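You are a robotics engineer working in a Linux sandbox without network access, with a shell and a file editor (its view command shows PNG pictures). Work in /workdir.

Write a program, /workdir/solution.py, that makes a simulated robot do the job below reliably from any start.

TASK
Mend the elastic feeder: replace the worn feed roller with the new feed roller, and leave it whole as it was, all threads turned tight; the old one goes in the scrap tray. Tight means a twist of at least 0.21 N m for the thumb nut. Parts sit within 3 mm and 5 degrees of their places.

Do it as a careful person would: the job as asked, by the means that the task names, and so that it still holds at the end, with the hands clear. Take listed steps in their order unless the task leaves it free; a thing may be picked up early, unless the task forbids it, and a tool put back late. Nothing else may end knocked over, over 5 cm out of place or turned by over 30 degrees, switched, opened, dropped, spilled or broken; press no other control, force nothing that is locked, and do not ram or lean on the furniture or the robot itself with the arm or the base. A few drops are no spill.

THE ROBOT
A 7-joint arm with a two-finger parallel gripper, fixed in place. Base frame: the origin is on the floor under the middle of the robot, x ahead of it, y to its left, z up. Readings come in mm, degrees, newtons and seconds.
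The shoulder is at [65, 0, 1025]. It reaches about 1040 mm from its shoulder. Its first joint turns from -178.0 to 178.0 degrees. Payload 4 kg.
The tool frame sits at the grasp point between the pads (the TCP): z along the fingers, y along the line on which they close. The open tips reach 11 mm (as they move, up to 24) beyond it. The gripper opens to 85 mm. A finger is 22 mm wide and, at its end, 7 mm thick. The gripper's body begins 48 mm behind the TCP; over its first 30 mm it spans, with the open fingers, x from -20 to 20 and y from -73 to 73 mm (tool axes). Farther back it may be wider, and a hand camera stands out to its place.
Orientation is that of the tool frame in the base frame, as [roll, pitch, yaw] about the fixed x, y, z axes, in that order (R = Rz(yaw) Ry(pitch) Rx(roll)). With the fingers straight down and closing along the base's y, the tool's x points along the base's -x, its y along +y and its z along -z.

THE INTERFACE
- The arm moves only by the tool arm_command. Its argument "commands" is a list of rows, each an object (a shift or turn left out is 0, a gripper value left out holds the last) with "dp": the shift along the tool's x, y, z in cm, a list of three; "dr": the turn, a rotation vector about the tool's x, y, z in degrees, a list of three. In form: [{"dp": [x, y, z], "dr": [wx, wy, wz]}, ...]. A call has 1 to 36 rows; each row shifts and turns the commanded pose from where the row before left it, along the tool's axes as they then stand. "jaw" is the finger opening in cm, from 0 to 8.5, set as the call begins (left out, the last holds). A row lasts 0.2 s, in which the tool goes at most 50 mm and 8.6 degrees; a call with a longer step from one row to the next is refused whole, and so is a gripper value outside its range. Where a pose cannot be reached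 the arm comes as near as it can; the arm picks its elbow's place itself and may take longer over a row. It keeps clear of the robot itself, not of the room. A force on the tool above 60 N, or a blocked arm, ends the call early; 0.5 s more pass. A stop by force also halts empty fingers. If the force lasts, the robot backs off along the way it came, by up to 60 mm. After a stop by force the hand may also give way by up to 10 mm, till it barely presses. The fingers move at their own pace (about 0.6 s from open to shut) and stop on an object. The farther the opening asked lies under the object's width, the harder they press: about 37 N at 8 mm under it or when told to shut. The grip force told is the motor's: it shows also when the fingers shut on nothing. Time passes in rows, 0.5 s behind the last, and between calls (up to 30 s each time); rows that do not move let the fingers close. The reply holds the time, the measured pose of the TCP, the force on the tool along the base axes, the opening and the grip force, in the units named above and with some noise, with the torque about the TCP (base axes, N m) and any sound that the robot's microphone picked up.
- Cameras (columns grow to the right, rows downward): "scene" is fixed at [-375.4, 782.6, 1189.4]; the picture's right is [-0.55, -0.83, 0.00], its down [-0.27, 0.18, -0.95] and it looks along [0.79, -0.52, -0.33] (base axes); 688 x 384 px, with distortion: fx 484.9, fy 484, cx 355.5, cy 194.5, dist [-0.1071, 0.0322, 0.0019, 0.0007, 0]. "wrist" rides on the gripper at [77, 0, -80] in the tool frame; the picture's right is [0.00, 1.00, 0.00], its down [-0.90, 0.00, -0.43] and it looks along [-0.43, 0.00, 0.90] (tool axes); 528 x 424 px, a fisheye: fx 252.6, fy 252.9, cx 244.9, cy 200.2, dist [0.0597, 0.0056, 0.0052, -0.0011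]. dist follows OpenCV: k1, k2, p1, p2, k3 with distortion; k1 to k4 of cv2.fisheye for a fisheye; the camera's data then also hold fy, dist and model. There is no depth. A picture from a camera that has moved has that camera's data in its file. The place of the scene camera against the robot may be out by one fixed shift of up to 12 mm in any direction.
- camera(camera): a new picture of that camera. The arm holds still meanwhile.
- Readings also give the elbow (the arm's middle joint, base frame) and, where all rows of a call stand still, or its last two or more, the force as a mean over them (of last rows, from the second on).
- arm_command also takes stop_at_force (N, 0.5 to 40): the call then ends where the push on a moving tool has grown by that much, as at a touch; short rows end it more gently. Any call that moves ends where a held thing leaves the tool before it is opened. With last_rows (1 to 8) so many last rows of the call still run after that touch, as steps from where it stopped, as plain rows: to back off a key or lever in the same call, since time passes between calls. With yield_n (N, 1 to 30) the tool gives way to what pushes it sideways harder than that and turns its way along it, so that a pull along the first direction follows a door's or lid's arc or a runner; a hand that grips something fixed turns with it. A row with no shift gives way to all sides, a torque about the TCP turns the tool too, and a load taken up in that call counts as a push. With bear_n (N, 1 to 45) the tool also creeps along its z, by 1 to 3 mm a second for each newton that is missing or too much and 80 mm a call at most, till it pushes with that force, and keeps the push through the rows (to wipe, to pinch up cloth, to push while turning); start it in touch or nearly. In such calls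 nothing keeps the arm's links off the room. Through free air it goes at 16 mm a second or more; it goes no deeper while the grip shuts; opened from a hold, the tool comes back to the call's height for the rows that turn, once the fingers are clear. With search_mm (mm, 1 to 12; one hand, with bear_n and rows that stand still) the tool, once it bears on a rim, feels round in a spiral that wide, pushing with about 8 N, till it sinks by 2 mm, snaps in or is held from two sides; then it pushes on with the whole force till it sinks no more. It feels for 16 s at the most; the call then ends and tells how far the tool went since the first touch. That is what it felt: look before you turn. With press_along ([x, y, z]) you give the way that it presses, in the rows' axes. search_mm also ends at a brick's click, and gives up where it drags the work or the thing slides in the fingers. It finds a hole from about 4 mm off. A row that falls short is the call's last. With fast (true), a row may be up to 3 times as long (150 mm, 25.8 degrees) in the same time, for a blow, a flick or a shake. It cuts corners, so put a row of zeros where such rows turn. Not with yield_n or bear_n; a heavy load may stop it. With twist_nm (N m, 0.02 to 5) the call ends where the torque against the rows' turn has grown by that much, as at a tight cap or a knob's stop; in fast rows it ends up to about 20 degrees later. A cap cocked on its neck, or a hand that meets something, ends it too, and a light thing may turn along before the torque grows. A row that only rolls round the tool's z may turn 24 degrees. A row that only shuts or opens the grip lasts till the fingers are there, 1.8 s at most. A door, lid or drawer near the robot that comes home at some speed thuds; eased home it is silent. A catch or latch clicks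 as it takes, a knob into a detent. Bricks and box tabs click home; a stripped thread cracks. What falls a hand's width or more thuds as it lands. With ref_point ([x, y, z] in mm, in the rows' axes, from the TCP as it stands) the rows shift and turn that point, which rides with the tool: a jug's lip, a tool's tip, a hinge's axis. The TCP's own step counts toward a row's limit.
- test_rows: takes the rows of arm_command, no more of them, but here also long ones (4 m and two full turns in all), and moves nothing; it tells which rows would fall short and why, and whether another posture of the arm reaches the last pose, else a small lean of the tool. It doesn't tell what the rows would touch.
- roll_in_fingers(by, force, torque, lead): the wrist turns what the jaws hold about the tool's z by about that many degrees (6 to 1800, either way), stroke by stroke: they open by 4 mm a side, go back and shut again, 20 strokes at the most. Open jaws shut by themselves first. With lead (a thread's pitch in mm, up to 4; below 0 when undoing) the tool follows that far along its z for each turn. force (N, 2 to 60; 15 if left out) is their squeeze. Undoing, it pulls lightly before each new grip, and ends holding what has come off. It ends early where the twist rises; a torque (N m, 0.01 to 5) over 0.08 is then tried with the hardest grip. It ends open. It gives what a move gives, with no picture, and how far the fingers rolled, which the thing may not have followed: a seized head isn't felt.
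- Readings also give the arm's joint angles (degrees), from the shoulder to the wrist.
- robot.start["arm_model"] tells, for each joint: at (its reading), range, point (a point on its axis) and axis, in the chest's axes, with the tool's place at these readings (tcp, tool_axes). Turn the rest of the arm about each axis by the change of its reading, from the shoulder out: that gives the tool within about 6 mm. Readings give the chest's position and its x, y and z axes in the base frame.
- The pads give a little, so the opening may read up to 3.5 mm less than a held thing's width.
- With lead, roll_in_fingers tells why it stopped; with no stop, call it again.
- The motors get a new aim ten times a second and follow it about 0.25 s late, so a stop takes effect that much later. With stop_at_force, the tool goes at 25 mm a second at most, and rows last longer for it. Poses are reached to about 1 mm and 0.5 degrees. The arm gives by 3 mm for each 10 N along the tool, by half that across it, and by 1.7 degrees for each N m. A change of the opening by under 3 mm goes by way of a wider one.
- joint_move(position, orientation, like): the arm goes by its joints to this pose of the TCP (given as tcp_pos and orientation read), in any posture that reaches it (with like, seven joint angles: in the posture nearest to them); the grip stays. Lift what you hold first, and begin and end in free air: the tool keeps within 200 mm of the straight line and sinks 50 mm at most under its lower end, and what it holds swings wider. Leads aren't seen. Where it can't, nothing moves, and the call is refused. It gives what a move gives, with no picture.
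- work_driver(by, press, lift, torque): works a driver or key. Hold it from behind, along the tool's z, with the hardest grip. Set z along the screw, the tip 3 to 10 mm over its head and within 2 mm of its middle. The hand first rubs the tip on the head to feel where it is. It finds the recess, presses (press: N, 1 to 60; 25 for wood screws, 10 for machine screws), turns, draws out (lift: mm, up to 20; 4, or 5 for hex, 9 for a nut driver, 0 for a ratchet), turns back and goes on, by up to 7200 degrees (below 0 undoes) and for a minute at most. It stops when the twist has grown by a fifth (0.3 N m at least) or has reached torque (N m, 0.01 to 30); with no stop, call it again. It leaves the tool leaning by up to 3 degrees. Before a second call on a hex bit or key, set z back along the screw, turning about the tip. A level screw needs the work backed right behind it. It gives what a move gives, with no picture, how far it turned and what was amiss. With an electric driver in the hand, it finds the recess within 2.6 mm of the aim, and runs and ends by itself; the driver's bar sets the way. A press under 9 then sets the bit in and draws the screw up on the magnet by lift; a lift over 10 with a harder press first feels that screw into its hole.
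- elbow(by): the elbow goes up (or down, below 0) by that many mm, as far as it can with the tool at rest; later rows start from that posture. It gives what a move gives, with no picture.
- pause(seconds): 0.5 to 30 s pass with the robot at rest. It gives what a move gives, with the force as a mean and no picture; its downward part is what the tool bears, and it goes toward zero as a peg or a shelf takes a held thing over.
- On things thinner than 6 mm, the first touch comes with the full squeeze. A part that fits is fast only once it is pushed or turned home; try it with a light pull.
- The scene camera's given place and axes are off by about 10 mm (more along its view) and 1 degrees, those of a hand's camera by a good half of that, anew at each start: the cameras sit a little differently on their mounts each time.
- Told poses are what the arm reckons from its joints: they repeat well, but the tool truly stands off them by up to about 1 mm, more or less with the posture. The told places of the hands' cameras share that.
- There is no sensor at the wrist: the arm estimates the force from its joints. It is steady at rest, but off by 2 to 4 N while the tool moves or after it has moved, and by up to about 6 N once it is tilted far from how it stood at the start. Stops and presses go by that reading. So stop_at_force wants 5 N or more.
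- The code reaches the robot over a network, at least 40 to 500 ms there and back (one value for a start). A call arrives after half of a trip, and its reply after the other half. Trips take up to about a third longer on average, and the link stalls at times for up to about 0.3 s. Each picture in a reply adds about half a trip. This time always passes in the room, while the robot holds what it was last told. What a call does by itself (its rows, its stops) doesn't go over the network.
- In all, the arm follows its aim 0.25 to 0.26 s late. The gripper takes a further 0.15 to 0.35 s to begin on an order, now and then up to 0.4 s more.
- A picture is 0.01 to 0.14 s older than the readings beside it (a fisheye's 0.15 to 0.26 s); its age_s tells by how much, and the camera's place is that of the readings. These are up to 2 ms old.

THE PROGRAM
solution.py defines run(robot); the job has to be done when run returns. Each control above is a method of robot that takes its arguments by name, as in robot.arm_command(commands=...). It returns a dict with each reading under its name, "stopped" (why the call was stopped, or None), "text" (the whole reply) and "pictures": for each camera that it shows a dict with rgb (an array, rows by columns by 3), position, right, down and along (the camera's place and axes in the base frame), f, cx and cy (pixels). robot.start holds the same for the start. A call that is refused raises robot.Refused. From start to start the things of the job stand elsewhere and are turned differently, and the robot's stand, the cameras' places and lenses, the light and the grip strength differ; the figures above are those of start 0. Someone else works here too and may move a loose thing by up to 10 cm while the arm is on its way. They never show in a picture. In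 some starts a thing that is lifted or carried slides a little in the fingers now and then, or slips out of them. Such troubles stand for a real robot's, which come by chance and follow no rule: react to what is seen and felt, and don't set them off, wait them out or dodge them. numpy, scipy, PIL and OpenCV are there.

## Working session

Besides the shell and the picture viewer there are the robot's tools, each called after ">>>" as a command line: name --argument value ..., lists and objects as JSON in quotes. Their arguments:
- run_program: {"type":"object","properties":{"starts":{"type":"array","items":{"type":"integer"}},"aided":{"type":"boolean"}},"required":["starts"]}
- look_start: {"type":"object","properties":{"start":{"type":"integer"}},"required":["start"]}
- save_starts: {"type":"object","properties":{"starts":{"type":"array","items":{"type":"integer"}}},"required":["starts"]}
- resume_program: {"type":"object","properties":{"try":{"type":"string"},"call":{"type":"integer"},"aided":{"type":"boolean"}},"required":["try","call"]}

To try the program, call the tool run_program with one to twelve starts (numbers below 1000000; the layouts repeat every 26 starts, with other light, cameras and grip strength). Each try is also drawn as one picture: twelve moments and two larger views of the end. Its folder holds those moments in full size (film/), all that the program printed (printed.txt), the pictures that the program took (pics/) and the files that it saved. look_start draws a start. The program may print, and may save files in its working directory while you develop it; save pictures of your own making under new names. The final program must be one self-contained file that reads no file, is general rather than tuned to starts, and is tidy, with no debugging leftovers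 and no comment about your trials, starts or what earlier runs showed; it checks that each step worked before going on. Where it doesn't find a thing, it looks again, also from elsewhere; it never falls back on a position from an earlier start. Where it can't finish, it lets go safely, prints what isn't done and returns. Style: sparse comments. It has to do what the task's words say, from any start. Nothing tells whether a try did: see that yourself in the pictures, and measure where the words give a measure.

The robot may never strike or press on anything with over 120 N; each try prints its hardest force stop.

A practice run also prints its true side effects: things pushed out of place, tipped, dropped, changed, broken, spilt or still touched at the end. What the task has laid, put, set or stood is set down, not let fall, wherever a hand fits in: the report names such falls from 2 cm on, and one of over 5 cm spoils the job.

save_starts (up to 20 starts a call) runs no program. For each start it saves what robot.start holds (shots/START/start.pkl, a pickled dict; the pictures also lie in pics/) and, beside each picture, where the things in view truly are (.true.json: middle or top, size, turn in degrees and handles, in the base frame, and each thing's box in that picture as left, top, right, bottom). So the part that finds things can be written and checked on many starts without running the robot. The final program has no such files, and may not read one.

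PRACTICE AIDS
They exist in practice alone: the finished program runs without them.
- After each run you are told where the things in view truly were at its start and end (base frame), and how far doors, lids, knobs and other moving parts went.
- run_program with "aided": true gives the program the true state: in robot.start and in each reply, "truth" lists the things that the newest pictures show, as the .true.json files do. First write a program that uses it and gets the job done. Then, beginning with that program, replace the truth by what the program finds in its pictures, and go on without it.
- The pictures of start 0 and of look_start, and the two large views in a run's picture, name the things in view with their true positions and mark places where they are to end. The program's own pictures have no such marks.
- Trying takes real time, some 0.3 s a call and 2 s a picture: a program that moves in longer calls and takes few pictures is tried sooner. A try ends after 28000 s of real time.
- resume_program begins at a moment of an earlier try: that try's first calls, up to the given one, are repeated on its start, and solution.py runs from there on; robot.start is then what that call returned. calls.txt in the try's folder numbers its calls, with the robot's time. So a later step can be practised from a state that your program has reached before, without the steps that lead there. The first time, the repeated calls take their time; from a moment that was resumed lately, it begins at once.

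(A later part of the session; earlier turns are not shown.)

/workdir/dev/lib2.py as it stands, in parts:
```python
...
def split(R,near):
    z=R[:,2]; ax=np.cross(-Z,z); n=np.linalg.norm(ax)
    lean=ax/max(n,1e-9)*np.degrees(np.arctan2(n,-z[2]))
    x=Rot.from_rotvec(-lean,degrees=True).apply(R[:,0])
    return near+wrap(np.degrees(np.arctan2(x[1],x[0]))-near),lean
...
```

```bash
cd /workdir; cut -c1-330 runs/011_start8/dbg.txt | grep -n "" | sed -n 1,130p
```

```text
1:[3] jmove 6.8 [356.7, -319.3, 1029.6] [-180.0, -12.1, -47.2] F [0.8, 1.0, -0.7] [-0.04, 0.0, 0.01] w 85.1 0.1 J [-62, 11, -18, 99, 5, 58, -4]  
2:[7] go [ 490.7   67.7 1030. ] 10.7 [490.3, 66.8, 1030.7] [179.9, -11.9, 8.7] F [0.9, -0.9, 0.8] [0.26, 0.09, 0.13] w 85.1 0.0 J [-25, 14, -42, 98, 13, 60, -12]  
3:[10] go [ 472.1 -142.5 1030. ] 13.6 [472.8, -141.1, 1030.9] [179.9, -11.9, -19.1] F [-0.2, -2.0, -1.1] [0.39, -0.09, 0.2] w 85.1 0.0 J [-44, 13, -31, 98, 9, 59, -9]  
4:[13] go [ 491. -149.  854.] 16.1 [491.4, -148.6, 853.9] [180.0, 0.1, -67.1] F [-0.4, -0.1, -0.1] [-0.07, -0.11, 0.21] w 85.1 0.1 J [-29, 34, -15, 100, 11, 48, -58]  
5:[17] go [ 491. -149.  894.] 19.4 [491.5, -148.4, 894.3] [179.7, -0.2, 23.1] F [0.7, 1.5, -0.3] [-0.18, -0.11, 0.09] w 85.1 0.1 J [-45, 35, -40, 97, 26, 57, 18]  
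6:[21] go [ 491. -149.  854.] 22.8 [491.5, -148.4, 854.1] [179.8, -0.1, 113.2] F [0.1, -0.2, 0.8] [0.03, -0.13, 0.06] w 85.1 0.1 J [-55, 48, -60, 99, 47, 62, 91]  
7:[24] go [ 491. -149.  854.] 27.1 [491.2, -149.0, 854.3] [179.8, 0.2, 23.0] F [0.8, 0.3, -0.9] [0.04, 0.05, 0.2] w 85.1 0.2 J [-43, 39, -38, 100, 30, 52, 16]  
8:spot (np.float64(181.1663467687393), array([599.27859845, -13.01676483, 704.        ]), np.float64(8.428504095306316))
9:spot (np.float64(302.8437636531015), array([ 435.27859845, -393.01676483,  704.        ]), np.float64(-81.57149590469365))
10:spot (np.float64(132.42356285797476), array([611.27859845, -93.01676483, 704.        ]), np.float64(23.428504095306387))
11:spot (np.float64(179.10890541790485), array([655.27859845, -77.01676483, 704.        ]), np.float64(23.428504095306383))
12:spot (np.float64(245.17748673155128), array([607.27859845,  66.98323517, 704.        ]), np.float64(23.42850409530637))
13:spot (np.float64(287.15697388264493), array([715.27859845, -57.01676483, 704.        ]), np.float64(113.4285040953064))
14:spot (np.float64(290.40659228538004), array([ 603.27859845, -333.01676483,  704.        ]), np.float64(-126.57149590469362))
15:[30] carry [ 510.1 -140.9  839. ] 30.3 [510.1, -140.6, 838.9] [-179.7, 0.1, 23.5] F [0.4, 0.7, 0.6] [-0.03, 0.01, 0.02] w 85.1 0.0 J [-41, 42, -37, 97, 30, 52, 15]  
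16:[30] jaw 31.6 [509.8, -141.1, 838.7] [-180.0, 0.2, 23.4] F [-0.4, 0.3, 0.3] [0.03, -0.16, 0.18] w 58.0 0.2 J [-40, 42, -37, 97, 31, 52, 14]  {'mean force': [-0.33, -0.04, 0.74]}
17:[33] descend [ 510.1 -140.9  810.2] 33.6 [509.7, -140.7, 810.0] [-180.0, 0.2, 23.5] F [-0.1, 0.0, 1.6] [0.04, -0.27, 0.27] w 58.0 0.2 J [-39, 44, -34, 99, 32, 48, 13]  
18:[37] jaw 35.5 [509.8, -141.0, 810.5] [179.9, 0.2, 23.5] F [0.1, 0.5, 0.9] [-0.13, -0.01, 0.08] w 44.0 36.9 J [-39, 44, -34, 99, 32, 48, 13]  {'mean force': [-0.33, 0.37, 1.0]}
19:   TRUTH hand wheel [510.0, -141.0, 794.0] -157.0 1
20:[42] lift [ 510.1 -140.9  838.2] 37.0 [509.8, -140.8, 838.3] [179.9, 0.2, 23.4] F [-1.0, 0.3, -1.3] [-0.11, -0.2, 0.03] w 44.0 36.9 J [-40, 42, -36, 97, 30, 51, 15]  
21:   TRUTH hand wheel [510.0, -141.0, 822.0] -157.0 1
22:[46] carry [ 603.3 -333.   838.2] 41.8 [603.5, -332.5, 838.0] [-179.9, 0.0, -126.4] F [-0.3, 0.5, -0.3] [-0.05, -0.22, 0.0] w 44.0 35.9 J [-31, 55, 2, 57, -1, 68, -94]  
23:[48] go [ 603.3 -333.   737.2] 43.1 [603.8, -332.8, 737.5] [-179.9, 0.0, -126.3] F [0.4, 0.5, 1.1] [0.0, -0.01, 0.2] w 44.0 37.3 J [-31, 62, 2, 61, -2, 57, -93]  
24:   TRUTH hand wheel [602.0, -333.0, 721.0] 53.0 1
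25:[51] setdown [ 603.3 -333.   725.2] 45.6 [603.4, -332.7, 729.6] [-179.9, 0.0, -126.4] F [0.3, 0.0, -0.3] [0.12, 0.02, -0.07] w 44.0 36.9 J [-31, 63, 2, 61, -2, 56, -93] stopped in row 6: the force on the tool changed by as much as was asked; the commanded pose now lies on the ro 
26:[52] go [ 603.3 -333.   730.1] 47.6 [603.4, -332.7, 729.6] [-179.9, 0.0, -126.4] F [0.3, -0.1, -0.7] [0.07, 0.06, -0.05] w 58.0 0.1 J [-31, 63, 2, 61, -2, 56, -93]  
27:[54] go [ 603.3 -333.   774.2] 48.7 [602.9, -333.1, 773.7] [-179.9, 0.0, -126.3] F [-0.2, -0.8, -0.2] [0.27, -0.05, 0.04] w 58.0 0.0 J [-30, 60, 3, 60, -3, 60, -93]  
28:   TRUTH hand wheel [603.0, -334.0, 713.0] 53.0 0
29:[56] up [ 603.3 -333.   839. ] 50.1 [603.4, -332.7, 839.1] [-179.9, 0.0, -126.4] F [-0.5, 0.6, 0.4] [0.0, -0.06, 0.16] w 58.0 0.1 J [-30, 55, 3, 57, -3, 68, -93]  
30:[58] carry [ 562.8 -118.   839. ] 54.5 [563.0, -117.8, 839.7] [179.6, -0.1, 23.8] F [-0.5, 0.4, -1.2] [0.06, -0.37, 0.08] w 58.0 0.0 J [-33, 45, -34, 88, 29, 56, 14]  
31:[60] jaw 55.8 [563.0, -117.8, 838.1] [-179.8, -0.2, 23.6] F [0.5, 0.2, -1.2] [0.06, -0.12, 0.11] w 42.0 0.1 J [-33, 46, -34, 88, 29, 56, 14]  {'mean force': [0.36, -0.05, -1.43]}
32:[64] go [ 562.8 -118.   839. ] 59.5 [563.2, -117.3, 838.4] [-179.8, 0.2, 176.5] F [-0.1, 0.1, -1.0] [0.14, -0.14, 0.14] w 42.0 0.0 J [23, 58, 70, 90, -56, 73, -127]  
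33:[65] go [ 562.8 -118.   810.9] 61.4 [562.4, -118.0, 810.8] [-179.8, 0.1, 176.8] F [1.1, 0.0, 2.1] [0.19, -0.09, 0.04] w 42.0 0.0 J [22, 60, 68, 92, -58, 70, -125]  
34:[70] jaw 63.3 [562.3, -118.2, 810.7] [-179.8, 0.2, 176.8] F [1.9, 0.3, 1.7] [-0.15, 0.04, 0.15] w 30.0 36.3 J [22, 60, 68, 92, -58, 70, -125]  {'mean force': [1.68, 0.23, 1.4]}
35:[73] roll -2 64.2 [562.3, -118.2, 810.7] [-179.9, 0.2, 178.0] F [0.7, 1.0, 1.4] [-0.29, -0.02, 0.09] w 30.0 36.5 J [22, 60, 68, 92, -58, 70, -124]  
36:[76] roll -2 65.1 [562.3, -118.2, 810.7] [-179.9, 0.2, 179.7] F [0.1, -0.3, 1.0] [0.06, 0.03, 0.08] w 30.0 36.7 J [22, 59, 67, 92, -58, 69, -123]  
37:[80] roll -2 66.0 [562.3, -118.2, 810.7] [-179.9, 0.1, -178.8] F [0.1, -1.8, 0.0] [0.32, -0.1, 0.12] w 30.0 36.9 J [22, 59, 67, 92, -58, 69, -121]  
38:[84] roll -2 66.9 [562.3, -118.3, 810.7] [-179.9, 0.1, -177.3] F [1.2, 0.4, -0.7] [-0.01, 0.06, 0.05] w 30.0 36.5 J [22, 59, 67, 92, -57, 69, -120]  
39:[87] roll -2 67.7 [562.3, -118.3, 810.7] [-179.9, 0.1, -175.8] F [0.5, -0.4, 0.2] [0.23, 0.08, 0.14] w 30.0 37.0 J [22, 59, 66, 92, -57, 69, -118]  
40:[90] roll -2 68.6 [562.3, -118.4, 810.7] [-180.0, 0.1, -174.2] F [1.7, 1.4, -0.3] [-0.19, 0.04, 0.27] w 30.0 36.8 J [21, 59, 66, 92, -57, 69, -117]  
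41:[94] roll -5 69.5 [562.4, -118.4, 810.7] [-180.0, 0.1, -169.4] F [-0.8, 0.2, 1.1] [-0.04, -0.17, 0.3] w 30.0 36.9 J [21, 58, 65, 92, -56, 68, -113]  
42:[98] roll -5 70.4 [562.4, -118.5, 810.8] [-180.0, 0.1, -164.4] F [1.2, -3.0, 1.1] [0.36, -0.26, 0.16] w 30.0 36.4 J [21, 58, 64, 92, -55, 67, -108]  
43:   TRUTH thumb nut [563.0, -118.0, 793.0] -138.0 0
44:[134] roll -345 76.7 [562.4, -118.5, 811.5] [-179.8, 0.0, -179.0] F [0.5, -0.5, -3.4] [-0.01, -0.2, 0.01] w 29.7 36.2 J [-48, 67, -74, 89, 66, 76, 146]  
45:[142] roll 345 82.9 [563.3, -116.9, 812.5] [-179.8, -0.3, -164.5] F [0.3, 0.1, -0.2] [0.1, -0.11, 0.13] w 38.4 0.0 J [23, 61, 71, 91, -60, 73, -106]  
46:[169] roll -345 89.3 [562.6, -118.2, 813.0] [-179.8, 0.2, -179.4] F [0.1, 1.2, -2.7] [-0.05, -0.15, 0.09] w 29.1 13.8 J [-48, 69, -77, 89, 68, 78, 145]  
47:[179] roll 345 95.7 [563.6, -117.1, 814.1] [-179.7, 0.1, -164.3] F [0.8, -0.3, 0.4] [0.02, -0.02, 0.14] w 38.4 0.1 J [24, 62, 73, 92, -62, 74, -105]  
48:[204] roll -345 101.9 [562.4, -118.4, 814.3] [-179.9, 0.0, -179.2] F [-0.3, 2.6, -2.5] [-0.16, -0.11, 0.03] w 30.0 16.6 J [-49, 74, -83, 88, 73, 84, 143]  
49:[212] roll 345 109.2 [562.9, -117.8, 814.6] [-179.7, 0.1, -164.2] F [1.0, 0.6, 0.0] [0.05, 0.02, 0.09] w 38.1 0.0 J [23, 60, 70, 92, -59, 72, -106]  
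50:[237] roll -345 115.6 [562.9, -118.1, 815.5] [-179.8, 0.2, -179.1] F [-0.8, -0.4, 0.1] [-0.13, 0.02, 0.21] w 29.1 13.4 J [-49, 72, -81, 88, 71, 82, 144]  
51:[244] roll 345 122.8 [563.1, -117.3, 816.6] [-179.9, -0.2, -164.0] F [1.0, -0.5, 1.9] [0.15, 0.07, 0.19] w 38.4 0.1 J [22, 59, 68, 91, -58, 71, -107]  
52:[273] roll -345 129.4 [562.9, -118.1, 817.9] [-179.9, 0.2, -179.1] F [-0.9, 1.3, -0.7] [-0.01, -0.38, 0.09] w 30.0 17.8 J [-48, 66, -72, 88, 64, 75, 148]  
53:[282] roll 345 136.0 [563.1, -118.2, 818.9] [180.0, 0.1, -164.6] F [0.3, 0.2, 0.9] [-0.03, 0.04, 0.12] w 38.4 0.1 J [19, 54, 60, 91, -51, 65, -112]  
54:[308] roll -345 142.4 [562.7, -118.1, 819.6] [-179.8, 0.2, -179.0] F [1.6, 1.0, -0.4] [0.12, 0.19, 0.16] w 29.1 13.8 J [-49, 71, -80, 88, 71, 82, 144]  
55:[317] roll 345 149.0 [562.6, -117.9, 819.5] [-179.8, 0.1, -164.5] F [2.2, -1.4, -1.1] [0.14, 0.04, 0.07] w 37.5 0.1 J [22, 57, 66, 92, -55, 69, -108]  
56:[341] roll -345 155.4 [562.4, -118.4, 821.8] [179.7, -0.1, -179.1] F [0.8, -0.5, 0.6] [-0.06, 0.05, 0.21] w 30.0 17.9 J [-49, 73, -83, 88, 72, 84, 144]  
57:[344] pull [ 562.8 -118.   823.3] 156.3 [562.2, -117.5, 825.1] [180.0, -0.1, -179.4] F [0.7, 0.2, -0.2] [-0.06, 0.17, 0.02] w 30.0 17.9 J [-49, 72, -83, 88, 72, 84, 144]  
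58:   TRUTH thumb nut [563.0, -118.0, 805.0] 119.0 0
59:[348] go [ 562.8 -118.   838.3] 157.8 [562.6, -118.0, 840.1] [180.0, -0.1, -179.4] F [-0.6, 0.4, -1.0] [-0.05, -0.2, 0.09] w 30.0 18.2 J [-49, 71, -84, 87, 70, 85, 144]  
60:[352] go [ 562.8 -118.   838.3] 160.4 [562.7, -117.3, 840.6] [179.9, -0.1, 23.7] F [0.3, -0.5, -0.2] [0.1, 0.02, 0.19] w 30.0 17.6 J [2, 42, 26, 90, -21, 54, 54]  
61:[353] lift [ 562.8 -118.   838.9] 161.3 [562.8, -118.5, 840.3] [179.9, -0.1, 23.7] F [0.0, -0.4, -0.3] [0.07, -0.05, 0.02] w 30.0 17.8 J [2, 42, 26, 89, -21, 54, 54]  
62:   TRUTH thumb nut [562.0, -119.0, 820.0] -38.0 0
63:[356] carry [611.3 -93.  838.9] 162.6 [611.4, -92.8, 840.1] [179.9, 0.1, 23.7] F [0.6, -0.1, -0.3] [0.12, -0.14, 0.22] w 30.0 17.9 J [4, 46, 25, 79, -21, 59, 49]  
64:[357] go [611.3 -93.  737.9] 163.9 [611.1, -93.1, 738.9] [-180.0, -0.1, 23.6] F [0.6, 0.7, 0.3] [-0.05, -0.02, 0.23] w 30.0 17.8 J [3, 55, 22, 83, -25, 47, 52]  
65:   TRUTH thumb nut [610.0, -94.0, 719.0] -38.0 0
66:[361] setdown [611.3 -93.  725.9] 166.2 [611.4, -93.2, 731.7] [-180.0, -0.1, 23.7] F [-1.1, 1.3, 0.5] [-0.1, -0.19, 0.18] w 30.0 18.4 J [2, 56, 22, 83, -25, 46, 52] stopped in row 6: the force on the tool changed by as much as was asked; the commanded pose now lies on the ro 
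67:[364] go [611.3 -93.  732.2] 168.2 [611.4, -93.2, 731.6] [-180.0, -0.1, 23.7] F [-1.1, 0.8, 0.1] [-0.01, -0.17, 0.17] w 44.5 0.1 J [2, 56, 22, 83, -25, 46, 52]  
68:[365] go [611.3 -93.  774.9] 169.3 [610.8, -93.2, 775.1] [179.9, -0.1, 23.7] F [2.0, 2.2, 0.4] [-0.34, 0.22, 0.09] w 44.5 0.1 J [3, 52, 23, 82, -23, 51, 51]  
69:   TRUTH thumb nut [610.0, -94.0, 711.0] -38.0 0
70:[368] up [611.3 -93.  839. ] 171.4 [610.7, -92.0, 838.0] [-180.0, -0.1, 23.7] F [-0.8, 0.3, 0.3] [0.26, -0.17, 0.16] w 44.5 0.1 J [4, 46, 24, 80, -21, 58, 48]  
71:[369] carry [ 419.7 -180.   839. ] 173.3 [418.7, -179.0, 838.7] [179.9, -0.3, 23.7] F [-0.8, -1.1, 0.6] [0.17, -0.14, 0.16] w 44.5 0.0 J [-9, 30, 24, 113, -19, 40, 69]  
72:[371] jaw 174.9 [418.9, -179.6, 838.5] [180.0, -0.1, 23.6] F [1.0, 0.7, 0.1] [-0.03, 0.08, -0.05] w 42.3 0.1 J [-9, 30, 24, 113, -19, 41, 69]  {'mean force': [0.59, 0.38, 0.06]}
73:[376] go [ 419.7 -180.   839. ] 179.3 [419.4, -179.9, 838.2] [-180.0, -0.1, 163.5] F [-0.4, -0.4, 1.7] [-0.02, -0.18, 0.06] w 42.3 0.1 J [21, 61, 88, 114, -64, 77, -108]  
74:[378] go [ 419.7 -180.   810.9] 181.8 [419.4, -179.4, 810.4] [-180.0, -0.1, 163.5] F [0.2, -0.4, 0.6] [0.29, -0.01, 0.09] w 42.3 0.1 J [21, 63, 85, 115, -67, 75, -106]  
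75:[407] roll -345 188.0 [419.5, -179.8, 811.4] [-180.0, 0.3, 148.8] F [0.8, 1.1, -2.4] [0.32, -0.15, 0.03] w 29.1 37.0 J [-66, 51, -63, 112, 57, 55, 123]  
76:[415] roll 345 194.2 [420.5, -179.6, 811.9] [-179.7, 0.1, 163.3] F [0.5, -0.7, -0.2] [0.05, -0.19, -0.04] w 38.1 0.2 J [17, 52, 71, 115, -58, 60, -114]  
77:[442] roll -345 200.3 [419.7, -179.9, 812.7] [-180.0, 0.0, 148.7] F [0.9, 3.0, -4.2] [-0.25, 0.01, 0.07] w 29.7 16.7 J [-68, 57, -71, 112, 63, 63, 118]  
78:[449] roll 345 206.6 [419.7, -179.7, 813.7] [-179.9, 0.0, 163.3] F [0.8, 0.0, -0.7] [-0.07, -0.06, 0.05] w 38.1 0.1 J [14, 46, 62, 115, -52, 54, -120]  
79:[474] roll -345 212.8 [419.7, -179.9, 814.7] [-179.9, -0.1, 148.5] F [0.6, 1.3, -4.1] [-0.08, -0.07, -0.02] w 29.1 13.3 J [-67, 53, -67, 112, 59, 59, 120]  
80:[483] roll 345 219.2 [420.1, -180.0, 815.2] [-179.9, 0.2, 163.4] F [1.1, -0.5, 0.2] [0.14, 0.16, -0.01] w 38.4 0.1 J [15, 48, 66, 115, -54, 56, -118]  
81:[512] roll -345 225.3 [419.9, -180.2, 815.6] [180.0, -0.1, 148.6] F [0.6, 2.0, -0.9] [-0.3, -0.02, 0.06] w 29.7 16.3 J [-68, 54, -68, 112, 60, 60, 120]  
82:[521] roll 345 231.6 [420.1, -179.6, 817.1] [179.9, 0.1, 163.2] F [0.5, 1.6, 0.7] [-0.22, -0.07, 0.08] w 38.1 0.1 J [18, 53, 75, 115, -60, 64, -113]  
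83:[544] roll -345 237.8 [419.8, -180.0, 818.0] [-180.0, 0.1, 148.5] F [0.4, 2.9, 0.0] [0.02, 0.12, 0.25] w 29.1 16.2 J [-69, 57, -72, 112, 63, 64, 118]  
84:[551] roll 345 244.0 [419.8, -179.0, 818.2] [-179.8, 0.1, 163.3] F [1.3, -0.3, -0.1] [0.01, -0.03, 0.25] w 38.4 0.1 J [17, 49, 69, 115, -56, 58, -116]  
85:[576] roll -345 250.3 [419.7, -180.1, 819.5] [-179.9, 0.2, 148.6] F [1.2, 1.8, -1.3] [-0.14, 0.28, 0.12] w 30.0 16.5 J [-68, 54, -70, 112, 61, 62, 119]  
86:[582] roll 345 256.4 [420.1, -179.5, 820.7] [-179.9, 0.1, 163.5] F [-0.2, 0.0, 0.8] [0.05, -0.17, -0.09] w 38.4 0.0 J [20, 57, 80, 115, -62, 69, -110]  
87:[606] roll -345 262.6 [419.4, -179.9, 820.9] [180.0, 0.1, 148.3] F [-0.3, 0.2, -0.6] [0.05, 0.01, 0.23] w 28.8 13.5 J [-70, 58, -74, 112, 63, 66, 117]  
88:[608] pull [ 419.7 -180.   823.3] 263.5 [419.6, -180.0, 825.4] [-180.0, -0.1, 148.3] F [1.7, 1.5, -1.3] [-0.26, 0.08, 0.1] w 28.8 13.6 J [-70, 57, -74, 111, 62, 66, 117]  
89:   TRUTH thumb nut [420.0, -180.0, 806.0] 103.0 0
90:[612] go [ 419.7 -180.   838.3] 265.0 [419.6, -179.9, 840.6] [180.0, -0.1, 148.2] F [0.3, -0.2, -0.2] [0.13, -0.07, 0.05] w 28.8 13.3 J [-70, 56, -76, 110, 60, 68, 119]  
91:[615] go [ 419.7 -180.   838.3] 267.3 [420.2, -179.4, 840.8] [179.8, 0.0, 23.5] F [0.9, 1.3, 1.1] [-0.04, 0.0, 0.05] w 28.8 14.0 J [-14, 29, 17, 112, -13, 40, 63]  
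92:[616] lift [ 419.7 -180.   838.9] 268.2 [420.0, -179.7, 840.6] [179.9, 0.0, 23.6] F [1.0, 0.8, 0.5] [-0.03, 0.01, 0.1] w 28.8 13.9 J [-14, 29, 17, 112, -13, 40, 63]  
93:   TRUTH thumb nut [419.0, -180.0, 821.0] -22.0 0
94:[621] carry [655.3 -77.  838.9] 270.5 [655.0, -76.6, 839.7] [-180.0, 0.3, 23.6] F [0.3, 0.4, -1.0] [-0.07, -0.15, 0.21] w 28.8 13.5 J [1, 50, 17, 68, -14, 64, 40]  
95:[623] go [655.3 -77.  737.9] 272.0 [655.6, -77.2, 739.5] [179.9, 0.1, 23.5] F [0.9, 0.5, -0.8] [0.0, 0.05, -0.01] w 28.8 13.2 J [0, 58, 15, 72, -16, 52, 42]  
96:   TRUTH thumb nut [655.0, -78.0, 717.0] -22.0 2
97:[626] setdown [655.3 -77.  725.9] 273.8 [655.2, -77.1, 734.5] [179.9, 0.1, 23.6] F [0.3, 0.1, 0.1] [-0.03, -0.07, 0.21] w 28.8 13.4 J [0, 59, 15, 72, -16, 52, 42] stopped in row 4: the force on the tool changed by as much as was asked; the commanded pose now lies on the ro 
98:[628] go [655.3 -77.  735. ] 275.9 [655.2, -77.1, 734.5] [179.9, 0.1, 23.6] F [0.8, 0.3, -0.7] [0.0, -0.08, 0.2] w 44.8 0.0 J [0, 59, 15, 72, -16, 52, 42]  
99:[628] go [655.3 -77.  774.9] 276.8 [655.0, -77.2, 774.8] [179.9, 0.0, 23.6] F [-1.3, -0.7, 0.2] [0.15, -0.32, 0.13] w 44.5 0.1 J [0, 55, 15, 71, -15, 56, 41]  
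100:   TRUTH thumb nut [654.0, -78.0, 711.0] -22.0 0
101:[630] up [655.3 -77.  839. ] 278.1 [654.9, -76.9, 839.2] [179.9, 0.1, 23.6] F [0.4, -0.3, -1.0] [0.16, -0.11, 0.09] w 44.5 0.0 J [0, 50, 16, 68, -13, 63, 40]  
102:[631] carry [ 491.3 -149.   839. ] 279.8 [490.8, -149.0, 839.0] [179.9, -0.2, 23.6] F [1.1, 0.5, 0.4] [-0.14, 0.11, 0.07] w 44.5 0.1 J [-9, 34, 15, 102, -12, 45, 54]  
103:[632] jaw 281.3 [491.1, -149.0, 838.9] [179.9, 0.0, 23.6] F [1.6, 0.0, 2.6] [0.12, 0.24, 0.03] w 66.9 0.1 J [-9, 34, 15, 102, -12, 45, 54]  {'mean force': [1.36, 0.08, 2.15]}
104:[635] descend [ 491.3 -149.   798.9] 283.9 [491.0, -149.3, 799.0] [179.9, 0.1, 23.6] F [0.1, 0.4, 0.3] [0.09, -0.01, 0.22] w 66.4 0.0 J [-10, 39, 14, 104, -13, 39, 55]  
105:[639] jaw 285.7 [490.9, -149.2, 799.0] [179.9, -0.1, 23.5] F [0.4, -0.5, -1.1] [-0.06, -0.06, 0.04] w 52.1 36.1 J [-10, 39, 14, 104, -14, 39, 55]  {'mean force': [-0.2, 0.19, 0.44]}
106:   TRUTH top plate [492.0, -149.0, 781.0] -157.0 0
107:[644] lift [ 491.3 -149.   834.9] 287.3 [491.2, -149.0, 835.2] [179.9, 0.0, 23.6] F [-0.5, -1.0, -3.0] [0.0, -0.05, 0.0] w 52.1 36.4 J [-9, 35, 15, 102, -12, 45, 53]  
108:   TRUTH top plate [491.0, -149.0, 817.0] -157.0 0
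109:[647] carry [599.3 -13.  834.9] 289.3 [598.6, -12.8, 834.0] [179.8, 0.1, 8.4] F [0.9, -0.8, -2.0] [0.23, 0.01, 0.09] w 52.1 36.5 J [10, 44, 20, 84, -17, 55, 23]  
110:[648] go [599.3 -13.  733.9] 290.6 [599.3, -12.9, 733.2] [179.9, -0.1, 8.5] F [0.1, 0.0, -2.3] [-0.06, -0.04, 0.05] w 52.1 36.7 J [8, 53, 16, 87, -20, 42, 25]  
111:   TRUTH top plate [599.0, -13.0, 715.0] -172.0 0
112:[651] setdown [599.3 -13.  721.9] 292.9 [599.5, -13.0, 726.2] [179.9, -0.1, 8.6] F [-0.4, 0.5, -2.5] [0.03, -0.21, 0.07] w 52.1 36.7 J [8, 54, 16, 87, -20, 42, 25] stopped in row 6: the force on the tool changed by as much as was asked; the commanded pose now lies on the ro 
113:[653] go [599.3 -13.  726.7] 295.0 [599.5, -13.1, 726.0] [179.8, -0.1, 8.5] F [-0.5, 1.5, -0.4] [-0.23, -0.28, 0.15] w 66.4 0.0 J [8, 54, 16, 87, -20, 42, 25]  
114:[654] go [599.3 -13.  770.9] 296.1 [598.7, -12.8, 770.5] [179.8, -0.2, 8.5] F [0.0, 0.2, -0.9] [0.17, -0.28, 0.06] w 66.4 0.0 J [9, 49, 17, 87, -18, 46, 24]  
115:   TRUTH top plate [600.0, -13.0, 708.0] -172.0 0
116:[656] up [599.3 -13.  839. ] 297.4 [598.5, -12.5, 839.0] [179.8, -0.2, 8.6] F [0.3, 1.6, -0.4] [-0.14, -0.11, 0.13] w 66.4 0.1 J [9, 43, 19, 84, -15, 55, 22]  
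117:[657] carry [ 510.1 -140.9  839. ] 298.9 [510.2, -140.8, 839.3] [-180.0, -0.4, 23.4] F [1.4, -1.2, 1.3] [0.34, 0.11, 0.12] w 66.4 0.1 J [-8, 36, 15, 99, -12, 46, 52]  
118:[658] jaw 300.2 [510.3, -140.4, 839.1] [-179.8, 0.2, 23.3] F [0.1, 0.6, -0.2] [0.01, -0.08, 0.1] w 54.3 0.1 J [-8, 36, 15, 98, -12, 47, 52]  {'mean force': [0.27, 0.32, 0.06]}
119:[661] descend [ 510.1 -140.9  786.3] 303.2 [510.1, -140.7, 785.8] [-179.8, 0.2, 23.3] F [2.0, 0.2, 0.0] [-0.11, 0.23, 0.11] w 54.3 0.0 J [-9, 42, 13, 101, -14, 40, 53]  
120:[665] jaw 305.4 [510.1, -140.6, 786.1] [-179.8, 0.2, 23.4] F [1.3, -0.4, 0.0] [-0.02, 0.06, 0.07] w 39.2 36.9 J [-9, 41, 13, 101, -14, 40, 53]  {'mean force': [1.28, -0.18, -0.21]}
121:   TRUTH gear [510.0, -141.0, 768.0] -157.0 0
122:[670] lift [ 510.1 -140.9  837.3] 307.4 [509.4, -141.0, 837.4] [-179.9, 0.2, 23.4] F [0.4, -0.2, 0.0] [0.11, -0.21, 0.09] w 39.2 36.5 J [-8, 36, 14, 99, -12, 47, 51]  
123:   TRUTH gear [510.0, -141.0, 819.0] -157.0 0
124:[675] carry [607.3  67.  837.3] 309.6 [607.3, 66.2, 836.6] [-179.9, 0.3, 23.3] F [0.3, -0.8, 0.5] [0.16, -0.05, 0.1] w 39.2 36.6 J [15, 45, 16, 81, -13, 57, 26]  
125:[677] go [607.3  67.  736.3] 310.9 [607.5, 66.3, 736.1] [-179.9, -0.1, 23.4] F [0.8, -0.6, -0.1] [0.18, 0.08, 0.05] w 39.2 36.5 J [14, 54, 13, 84, -15, 44, 28]  
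126:   TRUTH gear [607.0, 67.0, 718.0] -157.0 0
127:[681] setdown [607.3  67.  724.3] 313.2 [607.6, 66.8, 728.0] [-179.9, 0.0, 23.4] F [0.6, 0.2, 1.9] [-0.1, 0.08, 0.2] w 39.2 36.7 J [14, 54, 12, 84, -15, 43, 28] stopped in row 6: the force on the tool changed by as much as was asked; the commanded pose now lies on the ro 
128:[682] go [607.3  67.  728.5] 315.3 [607.7, 66.8, 728.0] [-179.9, 0.0, 23.4] F [0.4, 0.1, 1.1] [-0.11, -0.1, 0.14] w 54.3 0.0 J [14, 54, 12, 84, -15, 43, 28]  
129:[683] go [607.3  67.  773.3] 316.4 [607.2, 67.4, 773.8] [-180.0, -0.1, 23.4] F [0.2, 1.8, -0.5] [-0.35, 0.0, 0.05] w 54.3 0.1 J [14, 50, 13, 84, -14, 48, 27]  
130:   TRUTH gear [608.0, 67.0, 710.0] -157.0 0
```

```bash
cd /workdir; cat > dev/dv.py <<'E'
import sys,re
f=sys.argv[1]; a=int(sys.argv[2]); b=int(sys.argv[3]); skip=sys.argv[4].split(',') if len(sys.argv)>4 else []
for i,l in enumerate(open(f),1):
    if not a<=i<=b: continue
    m=re.match(r'\[\d+\] (\S+) ?(\[[^\]]*\]|-?\d+ (?=\d))? ?([\d.]+) \[([^\]]*)\] \[([^\]]*)\] F \[([^\]]*)\] \[([^\]]*)\] w (\S+) (\S+) J \[([^\]]*)\](.*)',l)
    if m:
        if m[1] in skip and not m[11].strip().startswith('stopped'): continue
        print(i,m[1],(m[2] or '').strip() if m[1]=='roll' else '',m[4].replace(',',''),'y',m[5].split()[-1],'F',m[6].replace(',',''),'Tz',m[7].split()[-1],'w',m[8],m[9],re.sub(r"\{'mean force.*","",m[11].strip())[:70])
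    else: print(i,l.strip()[:420])
E
python3 dev/dv.py runs/011_start8/dbg.txt 175 420 up,carry,jaw,go,descend
```

```text
175 TRUTH worn feed roller [318.0, -333.0, 723.0] 128.0 0
179 TRUTH feed roller [313.0, -113.0, 719.0] -152.0 0
182 MOVED feed roller [313.0, -114.0, 719.0] -152.0
183 TRUTH feed roller [313.0, -114.0, 719.0] -152.0 0
186 MOVED feed roller [510.0, -141.0, 828.0] -104.0
187 TRUTH feed roller [510.0, -141.0, 828.0] -104.0 0
189 insert  509.1 -141.2 761.9 y 23.4 F 1.3 -0.2 3.6 Tz 0.05 w 39.2 37.2 
190 MOVED feed roller [510.0, -141.0, 735.0] -104.0
191 TRUTH feed roller [510.0, -141.0, 735.0] -104.0 0
194 TRUTH feed roller [510.0, -141.0, 735.0] -104.0 0
197 TRUTH bearing plate [435.0, -395.0, 708.0] 99.0 0
201 TRUTH bearing plate [433.0, -395.0, 708.0] 99.0 0
204 frame [ 490.  -149.5  704. ] -156.5
205 TRUTH bearing plate [489.0, -150.0, 816.0] -157.0 0
207 insert  489.0 -150.2 827.8 y 23.3 F 0.2 1.0 -1.8 Tz 0.09 w 52.1 36.5 stopped in row 4: the force on the tool changed by as much as was aske
208 TRUTH bearing plate [488.0, -151.0, 809.0] -157.0 1
209 search  492.4 -148.9 777.1 y 23.6 F 0.6 -0.5 -1.6 Tz 0.03 w 52.1 36.6 stopped in row 2: it sank and bears again, or is held from two sides; 
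210 time: 442.5; tcp_pos: [492.4, -148.9, 777.1]; orientation: [-179.8, 0.1, 23.6]; wrist_force: [0.6, -0.5, -1.6]; mean force: [0.43, 0.09, 0.48]; ft_torque: [0.27, -0.1, 0.03]; gripper_width: 52.1; grip_force: 36.6; joint angles: [-12.5, 41.1, 10.1, 103.8, -11.4, 36.4, 53.0]; elbow: [329.1, -65.1, 1341.0]; joints allow a turn about the tool's z of: [280.0, -190.0]; the tool went since the first touch: [3.3, 1.6, -50.8]
211 TRUTH bearing plate [491.0, -149.0, 758.0] -156.0 0
212 insert  492.7 -149.1 777.2 y 23.6 F 0.4 0.5 -1.7 Tz 0.04 w 52.1 36.6 stopped in row 2: the force on the tool changed by as much as was aske
213 TRUTH bearing plate [492.0, -149.0, 758.0] -156.0 0
216 TRUTH bearing plate [492.0, -149.0, 758.0] -156.0 0
219 TRUTH gear [714.0, -56.0, 710.0] -59.0 0
223 TRUTH gear [714.0, -56.0, 710.0] -59.0 0
226 frame [ 491.5 -149.   704. ] -156.5
227 TRUTH gear [471.0, -158.0, 819.0] -149.0 1
229 insert  473.2 -157.3 785.7 y 23.8 F 0.4 -2.1 -0.5 Tz 0.18 w 40.0 37.2 stopped in row 18: the force on the tool changed by as much as was ask
230 TRUTH gear [473.0, -157.0, 768.0] -149.0 0
233 TRUTH gear [473.0, -157.0, 768.0] -149.0 0
236 TRUTH gear [608.0, 67.0, 710.0] -157.0 0
239 TRUTH gear [607.0, 67.0, 710.0] -156.0 0
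242 TRUTH gear [511.0, -141.0, 819.0] -156.0 0
244 insert  510.5 -141.2 827.6 y 23.6 F 0.7 0.0 0.5 Tz 0.06 w 39.2 36.6 stopped in row 5: the force on the tool changed by as much as was aske
245 TRUTH gear [511.0, -141.0, 809.0] -156.0 0
246 search  510.0 -140.9 786.8 y 23.6 F 0.0 0.7 -0.3 Tz 0.24 w 39.2 37.4 stopped in row 2: it sank and bears again, or is held from two sides; 
247 time: 494.3; tcp_pos: [510.0, -140.9, 786.8]; orientation: [-179.7, 0.2, 23.6]; wrist_force: [0.0, 0.7, -0.3]; mean force: [0.07, 0.0, 1.47]; ft_torque: [-0.21, -0.11, 0.24]; gripper_width: 39.2; grip_force: 37.4; joint angles: [-11.8, 41.2, 8.9, 100.4, -9.3, 39.5, 49.4]; elbow: [331.0, -62.0, 1340.9]; joints allow a turn about the tool's z of: [270.0, -190.0]; the tool went since the first touch: [-0.8, 0.1, -41.1];
248 TRUTH gear [510.0, -141.0, 768.0] -156.0 0
249 insert  510.2 -141.0 786.8 y 23.6 F -0.1 0.3 0.2 Tz 0.1 w 39.2 36.9 stopped in row 2: the force on the tool changed by as much as was aske
250 TRUTH gear [511.0, -141.0, 768.0] -156.0 0
253 TRUTH gear [511.0, -141.0, 768.0] -156.0 0
256 TRUTH top plate [600.0, -13.0, 708.0] -172.0 0
259 TRUTH top plate [600.0, -14.0, 708.0] -172.0 0
262 TRUTH top plate [492.0, -149.0, 818.0] -157.0 0
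264 insert  491.5 -149.4 798.8 y 23.3 F -0.4 1.7 -2.0 Tz 0.04 w 52.1 36.7 stopped in row 13: the force on the tool changed by as much as was ask
265 TRUTH top plate [492.0, -149.0, 781.0] -157.0 0
268 TRUTH top plate [492.0, -149.0, 781.0] -157.0 0
271 TRUTH thumb nut [654.0, -78.0, 711.0] -22.0 0
275 TRUTH thumb nut [654.0, -78.0, 711.0] -22.0 0
278 TRUTH thumb nut [420.0, -180.0, 821.0] -22.0 0
281 insert  420.9 -180.8 817.9 y 143.2 F 1.3 -1.0 0.3 Tz 0.19 w 28.8 36.8 stopped in row 7: the force on the tool changed by as much as was aske
282 TRUTH thumb nut [420.0, -180.0, 800.0] 98.0 0
283 roll 345 420.8 -180.3 816.4 y 158.3 F 2.2 -1.2 -2.7 Tz 0.03 w 28.8 12.8 
284 TRUTH thumb nut [420.0, -180.0, 799.0] 114.0 0
285 roll -345 419.9 -180.9 816.6 y 143.4 F 1.1 0.6 0.7 Tz 0.16 w 38.4 0.0 
286 roll 345 420.2 -180.1 814.8 y 158.2 F -0.4 2.2 0.6 Tz 0.15 w 30.0 17.6 
287 TRUTH thumb nut [420.0, -180.0, 798.0] 129.0 0
288 roll -345 420.3 -180.9 814.8 y 143.5 F 0.1 0.0 -0.2 Tz 0.04 w 38.1 0.1 
289 roll 345 420.4 -180.1 813.3 y 158.2 F 2.4 1.7 -0.8 Tz 0.17 w 28.8 14.4 
290 TRUTH thumb nut [420.0, -180.0, 796.0] 144.0 0
291 roll -345 420.1 -180.5 813.4 y 143.4 F 0.8 1.0 -0.9 Tz 0.07 w 38.4 0.0 
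292 roll 345 420.1 -179.8 812.2 y -86.7 F 0.6 1.2 0.0 Tz 0.07 w 30.0 17.5 stopped in row 14: the torque grew by the amount asked; the commanded 
293 TRUTH thumb nut [420.0, -180.0, 796.0] -85.0 0
294 tighten  420.2 -179.5 809.9 y -86.5 F 0.4 -0.1 -0.9 Tz 0.0 w 44.8 0.2 
295 time: 644.8; tcp_pos: [420.2, -179.5, 809.9]; orientation: [179.1, 0.6, -86.5]; wrist_force: [0.4, -0.1, -0.9]; mean force: [0.06, -0.46, -1.07]; ft_torque: [-0.01, -0.03, 0.0]; gripper_width: 44.8; grip_force: 0.2; joint angles: [-11.0, 34.0, 22.3, 112.9, -20.1, 37.9, -40.4]; elbow: [291.8, -51.1, 1372.0]; chest position: [0.0, -0.1, 1024.8]; chest axes: [[1.0, 0.0, 0.0], [0.0, 1.0, 0.0], [0.0, 0.0, 1.0]]; fingers r
296 TRUTH thumb nut [420.0, -180.0, 793.0] -84.0 0
301 TRUTH thumb nut [610.0, -94.0, 711.0] -38.0 0
305 TRUTH thumb nut [610.0, -94.0, 712.0] -38.0 1
308 TRUTH thumb nut [564.0, -118.0, 821.0] -38.0 1
311 insert  564.5 -118.7 817.8 y 156.6 F 1.1 -0.3 0.3 Tz 0.13 w 29.7 36.5 stopped in row 7: the force on the tool changed by as much as was aske
312 TRUTH thumb nut [563.0, -118.0, 800.0] 90.0 0
313 roll 345 564.2 -118.2 816.6 y 171.8 F 3.1 2.8 -2.3 Tz 0.13 w 29.7 15.0 
314 TRUTH thumb nut [563.0, -118.0, 799.0] 102.0 0
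315 roll -345 563.9 -118.3 817.1 y 156.8 F 0.9 0.3 -0.7 Tz 0.1 w 37.5 0.1 
316 roll 345 563.3 -117.9 815.3 y 171.6 F -0.4 -0.1 -1.1 Tz 0.01 w 29.1 15.9 
317 TRUTH thumb nut [563.0, -118.0, 798.0] 123.0 0
318 roll -345 563.5 -119.0 814.9 y 156.9 F 0.9 0.7 -1.2 Tz 0.14 w 38.4 0.1 
319 roll 345 563.4 -118.1 813.2 y 171.6 F 1.6 0.3 -0.9 Tz 0.18 w 29.7 17.6 
320 TRUTH thumb nut [563.0, -118.0, 796.0] 136.0 0
321 roll -345 563.5 -118.5 813.5 y 156.7 F 0.2 -0.6 0.4 Tz 0.15 w 38.1 0.0 
322 roll 345 563.5 -117.8 812.3 y 171.6 F -1.1 0.7 -0.4 Tz 0.03 w 28.8 13.0 
323 TRUTH thumb nut [563.0, -118.0, 795.0] 156.0 0
324 roll -345 563.6 -118.5 812.1 y 156.7 F 1.8 1.5 -1.1 Tz 0.21 w 38.4 0.1 
325 roll 345 563.6 -118.1 810.8 y 171.4 F 0.1 -1.8 0.7 Tz 0.1 w 30.0 16.6 
326 TRUTH thumb nut [563.0, -118.0, 794.0] 171.0 0
327 roll -345 563.8 -118.5 810.8 y 156.7 F 0.0 -0.2 -2.0 Tz 0.07 w 38.1 0.2 
328 roll 345 563.5 -117.8 809.2 y 171.5 F -0.6 -1.0 -0.6 Tz 0.15 w 28.8 13.9 
329 TRUTH thumb nut [563.0, -118.0, 793.0] -174.0 0
330 roll -345 563.5 -118.1 809.3 y 156.8 F 1.5 0.0 -0.2 Tz 0.05 w 38.4 0.0 
331 tighten  563.4 -118.8 809.3 y 109.3 F 0.8 0.6 -0.4 Tz -0.01 w 44.5 0.0 the twist at the wrist rose to the torque asked for 
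332 time: 768.1; tcp_pos: [563.4, -118.8, 809.3]; orientation: [-179.6, -0.8, 109.3]; wrist_force: [0.8, 0.6, -0.4]; mean force: [1.27, 0.3, -0.21]; ft_torque: [-0.11, 0.09, -0.01]; gripper_width: 44.5; grip_force: 0.0; joint angles: [-42.9, 57.5, -56.0, 87.6, 50.5, 63.7, 84.7]; elbow: [311.9, -246.1, 1255.1]; chest position: [0.0, -0.1, 1024.8]; chest axes: [[1.0, 0.0, 0.0], [0.0, 1.0, 0.0], [0.0, 0.0, 1.0]]; fingers ro
333 TRUTH thumb nut [563.0, -118.0, 792.0] 71.0 0
338 TRUTH hand wheel [603.0, -334.0, 713.0] 53.0 0
341 TRUTH hand wheel [603.0, -334.0, 713.0] 53.0 1
344 TRUTH hand wheel [510.0, -140.0, 822.0] -157.0 1
346 insert  509.6 -141.0 810.1 y 23.7 F 1.0 -0.2 -0.3 Tz 0.12 w 44.0 36.3 stopped in row 10: the force on the tool changed by as much as was ask
347 TRUTH hand wheel [510.0, -141.0, 794.0] -157.0 1
350 TRUTH hand wheel [510.0, -140.0, 794.0] -157.0 0
```

```bash
cd /workdir; for s in 8 7 22 23 17; do echo == $s; grep -h "^time" runs/011_start$s/dbg.txt | sed -e 's/.*chest axes: \[\[[^;]*;//' -e 's/.*joints allow[^;]*;//' | cut -c1-500; done
```

```text
== 8
 stopped in row 2: it sank and bears again, or is held from two sides; the commanded pose is now the measured one
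 stopped in row 2: it sank and bears again, or is held from two sides; the commanded pose is now the measured one
 fingers rolled: 720.0; strokes: 6
 fingers rolled: 78.0; strokes: 3; stopped: the twist at the wrist rose to the torque asked for
== 7
 fingers rolled: 97.0; strokes: 3; stopped: the twist at the wrist rose to the torque asked for
 fingers rolled: 82.0; strokes: 3; stopped: the twist at the wrist rose to the torque asked for
== 22
 fingers rolled: 98.0; strokes: 3; stopped: the twist at the wrist rose to the torque asked for
 fingers rolled: 98.0; strokes: 3; stopped: the twist at the wrist rose to the torque asked for
 stopped in row 2: it sank and bears again, or is held from two sides; the commanded pose is now the measured one
== 23
 the tool went since the first touch: [1.7, -2.5, -79.6]; chest position: [-0.0, 0.0, 1024.8]; chest axes: [[1.0, 0.0, 0.0], [0.0, 1.0, 0.0], [0.0, 0.0, 1.0]]
 stopped in row 2: it sank and bears again, or is held from two sides; the commanded pose is now the measured one
 the tool went since the first touch: [-1.1, -1.0, -0.4]; chest position: [0.1, -0.1, 1024.8]; chest axes: [[1.0, 0.0, -0.0001], [0.0, 1.0, 0.0002], [0.0001, -0.0002, 1.0]]
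 the tool went since the first touch: [0.8, 1.6, -1.2]; chest position: [-0.3, 0.1, 1024.8]; chest axes: [[1.0, 0.0, 0.0003], [0.0, 1.0, -0.0002], [-0.0003, 0.0002, 1.0]]
 the tool went since the first touch: [0.7, -0.8, -0.4]; chest position: [-0.1, 0.0, 1024.8]; chest axes: [[1.0, 0.0, 0.0001], [0.0, 1.0, 0.0], [-0.0001, 0.0, 1.0]]
 the tool went since the first touch: [0.1, -0.7, -0.2]; chest position: [-0.1, 0.0, 1024.8]; chest axes: [[1.0, 0.0, 0.0001], [0.0, 1.0, 0.0], [-0.0001, 0.0, 1.0]]
 stopped in row 2: it sank and bears again, or is held from two sides; the commanded pose is now the measured one
 stopped in row 2: it sank and bears again, or is held from two sides; the commanded pose is now the measured one
 fingers rolled: 97.0; strokes: 3; stopped: the twist at the wrist rose to the torque asked for
 the tool went since the first touch: [2.8, -4.5, 0.1]; chest position: [-0.1, 0.0, 1024.8]; chest axes: [[1.0, 0.0, 0.0001], [0.0, 1.0, 0.0], [-0.0001, 0.0, 1.0]]
 stopped in row 2: it sank and bears again, or is held from two sides; the commanded pose is now the measured one
 fingers rolled: 720.0; strokes: 7
== 17
 stopped in row 2: it sank and bears again, or is held from two sides; the commanded pose is now the measured one
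 stopped in row 2: it sank and bears again, or is held from two sides; the commanded pose is now the measured one
 stopped in row 2: it sank and bears again, or is held from two sides; the commanded pose is now the measured one
 stopped in row 2: it sank and bears again, or is held from two sides; the commanded pose is now the measured one
 stopped in row 2: it sank and bears again, or is held from two sides; the commanded pose is now the measured one
 stopped in row 2: it sank and bears again, or is held from two sides; the commanded pose is now the measured one
 the tool went since the first touch: [-0.7, 2.4, -2.2]; chest position: [0.0, -0.0, 1024.9]; chest axes: [[1.0, 0.0, 0.0001], [0.0, 1.0, 0.0], [-0.0001, 0.0, 1.0]]
 the tool went since the first touch: [0.8, 0.7, 0.1]; chest position: [0.1, -0.0, 1024.9]; chest axes: [[1.0, 0.0, 0.0001], [0.0, 1.0, 0.0], [-0.0001, 0.0, 1.0]]
 the tool went since the first touch: [-0.4, 1.4, 0.1]; chest position: [0.0, -0.1, 1024.9]; chest axes: [[1.0, 0.0, 0.0001], [0.0, 1.0, 0.0001], [-0.0001, -0.0001, 1.0]]
 stopped in row 2: it sank and bears again, or is held from two sides; the commanded pose is now the measured one
 stopped in row 2: it sank and bears again, or is held from two sides; the commanded pose is now the measured one
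 stopped in row 2: it sank and bears again, or is held from two sides; the commanded pose is now the measured one
 the tool went since the first touch: [-1.0, 0.3, -0.2]; chest position: [0.0, -0.0, 1024.9]; chest axes: [[1.0, 0.0, 0.0001], [0.0, 1.0, 0.0], [-0.0001, 0.0, 1.0]]
 the tool went since the first touch: [0.1, 0.2, -0.2]; chest position: [0.1, -0.0, 1024.9]; chest axes: [[1.0, 0.0, 0.0], [0.0, 1.0, 0.0], [0.0, 0.0, 1.0]]
 the tool went since the first touch: [1.0, 1.1, -0.1]; chest position: [0.0, -0.1, 1024.9]; chest axes: [[1.0, 0.0, 0.0001], [0.0, 1.0, 0.0002], [-0.0001, -0.0002, 1.0]]
 the tool went since the first touch: [4.8, 2.7, -0.5]; chest position: [0.0, -0.2, 1024.9]; chest axes: [[1.0, 0.0, 0.0001], [0.0, 1.0, 0.0002], [-0.0001, -0.0002, 1.0]]
 the tool went since the first touch: [0.5, -3.9, -0.7]; chest position: [0.1, -0.0, 1024.9]; chest axes: [[1.0, 0.0, 0.0], [0.0, 1.0, 0.0], [0.0, 0.0, 1.0]]
 the tool went since the first touch: [1.5, -3.9, -2.5]; chest position: [0.0, -0.1, 1024.9]; chest axes: [[1.0, 0.0, 0.0001], [0.0, 1.0, 0.0001], [-0.0001, -0.0001, 1.0]]
 fingers rolled: 240.0; strokes: 2; stopped: the grip shut on nothing
 stopped in row 2: it sank and bears again, or is held from two sides; the commanded pose is now the measured one
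 fingers rolled: 321.0; strokes: 7; stopped: the twist at the wrist rose to the torque asked for
 stopped in row 2: it sank and bears again, or is held from two sides; the commanded pose is now the measured one
 stopped in row 2: it sank and bears again, or is held from two sides; the commanded pose is now the measured one
 the tool went since the first touch: [1.8, -0.1, 0.0]; chest position: [-0.2, -0.2, 1024.9]; chest axes: [[1.0, 0.0, 0.0003], [0.0, 1.0, 0.0002], [-0.0003, -0.0002, 1.0]]
```

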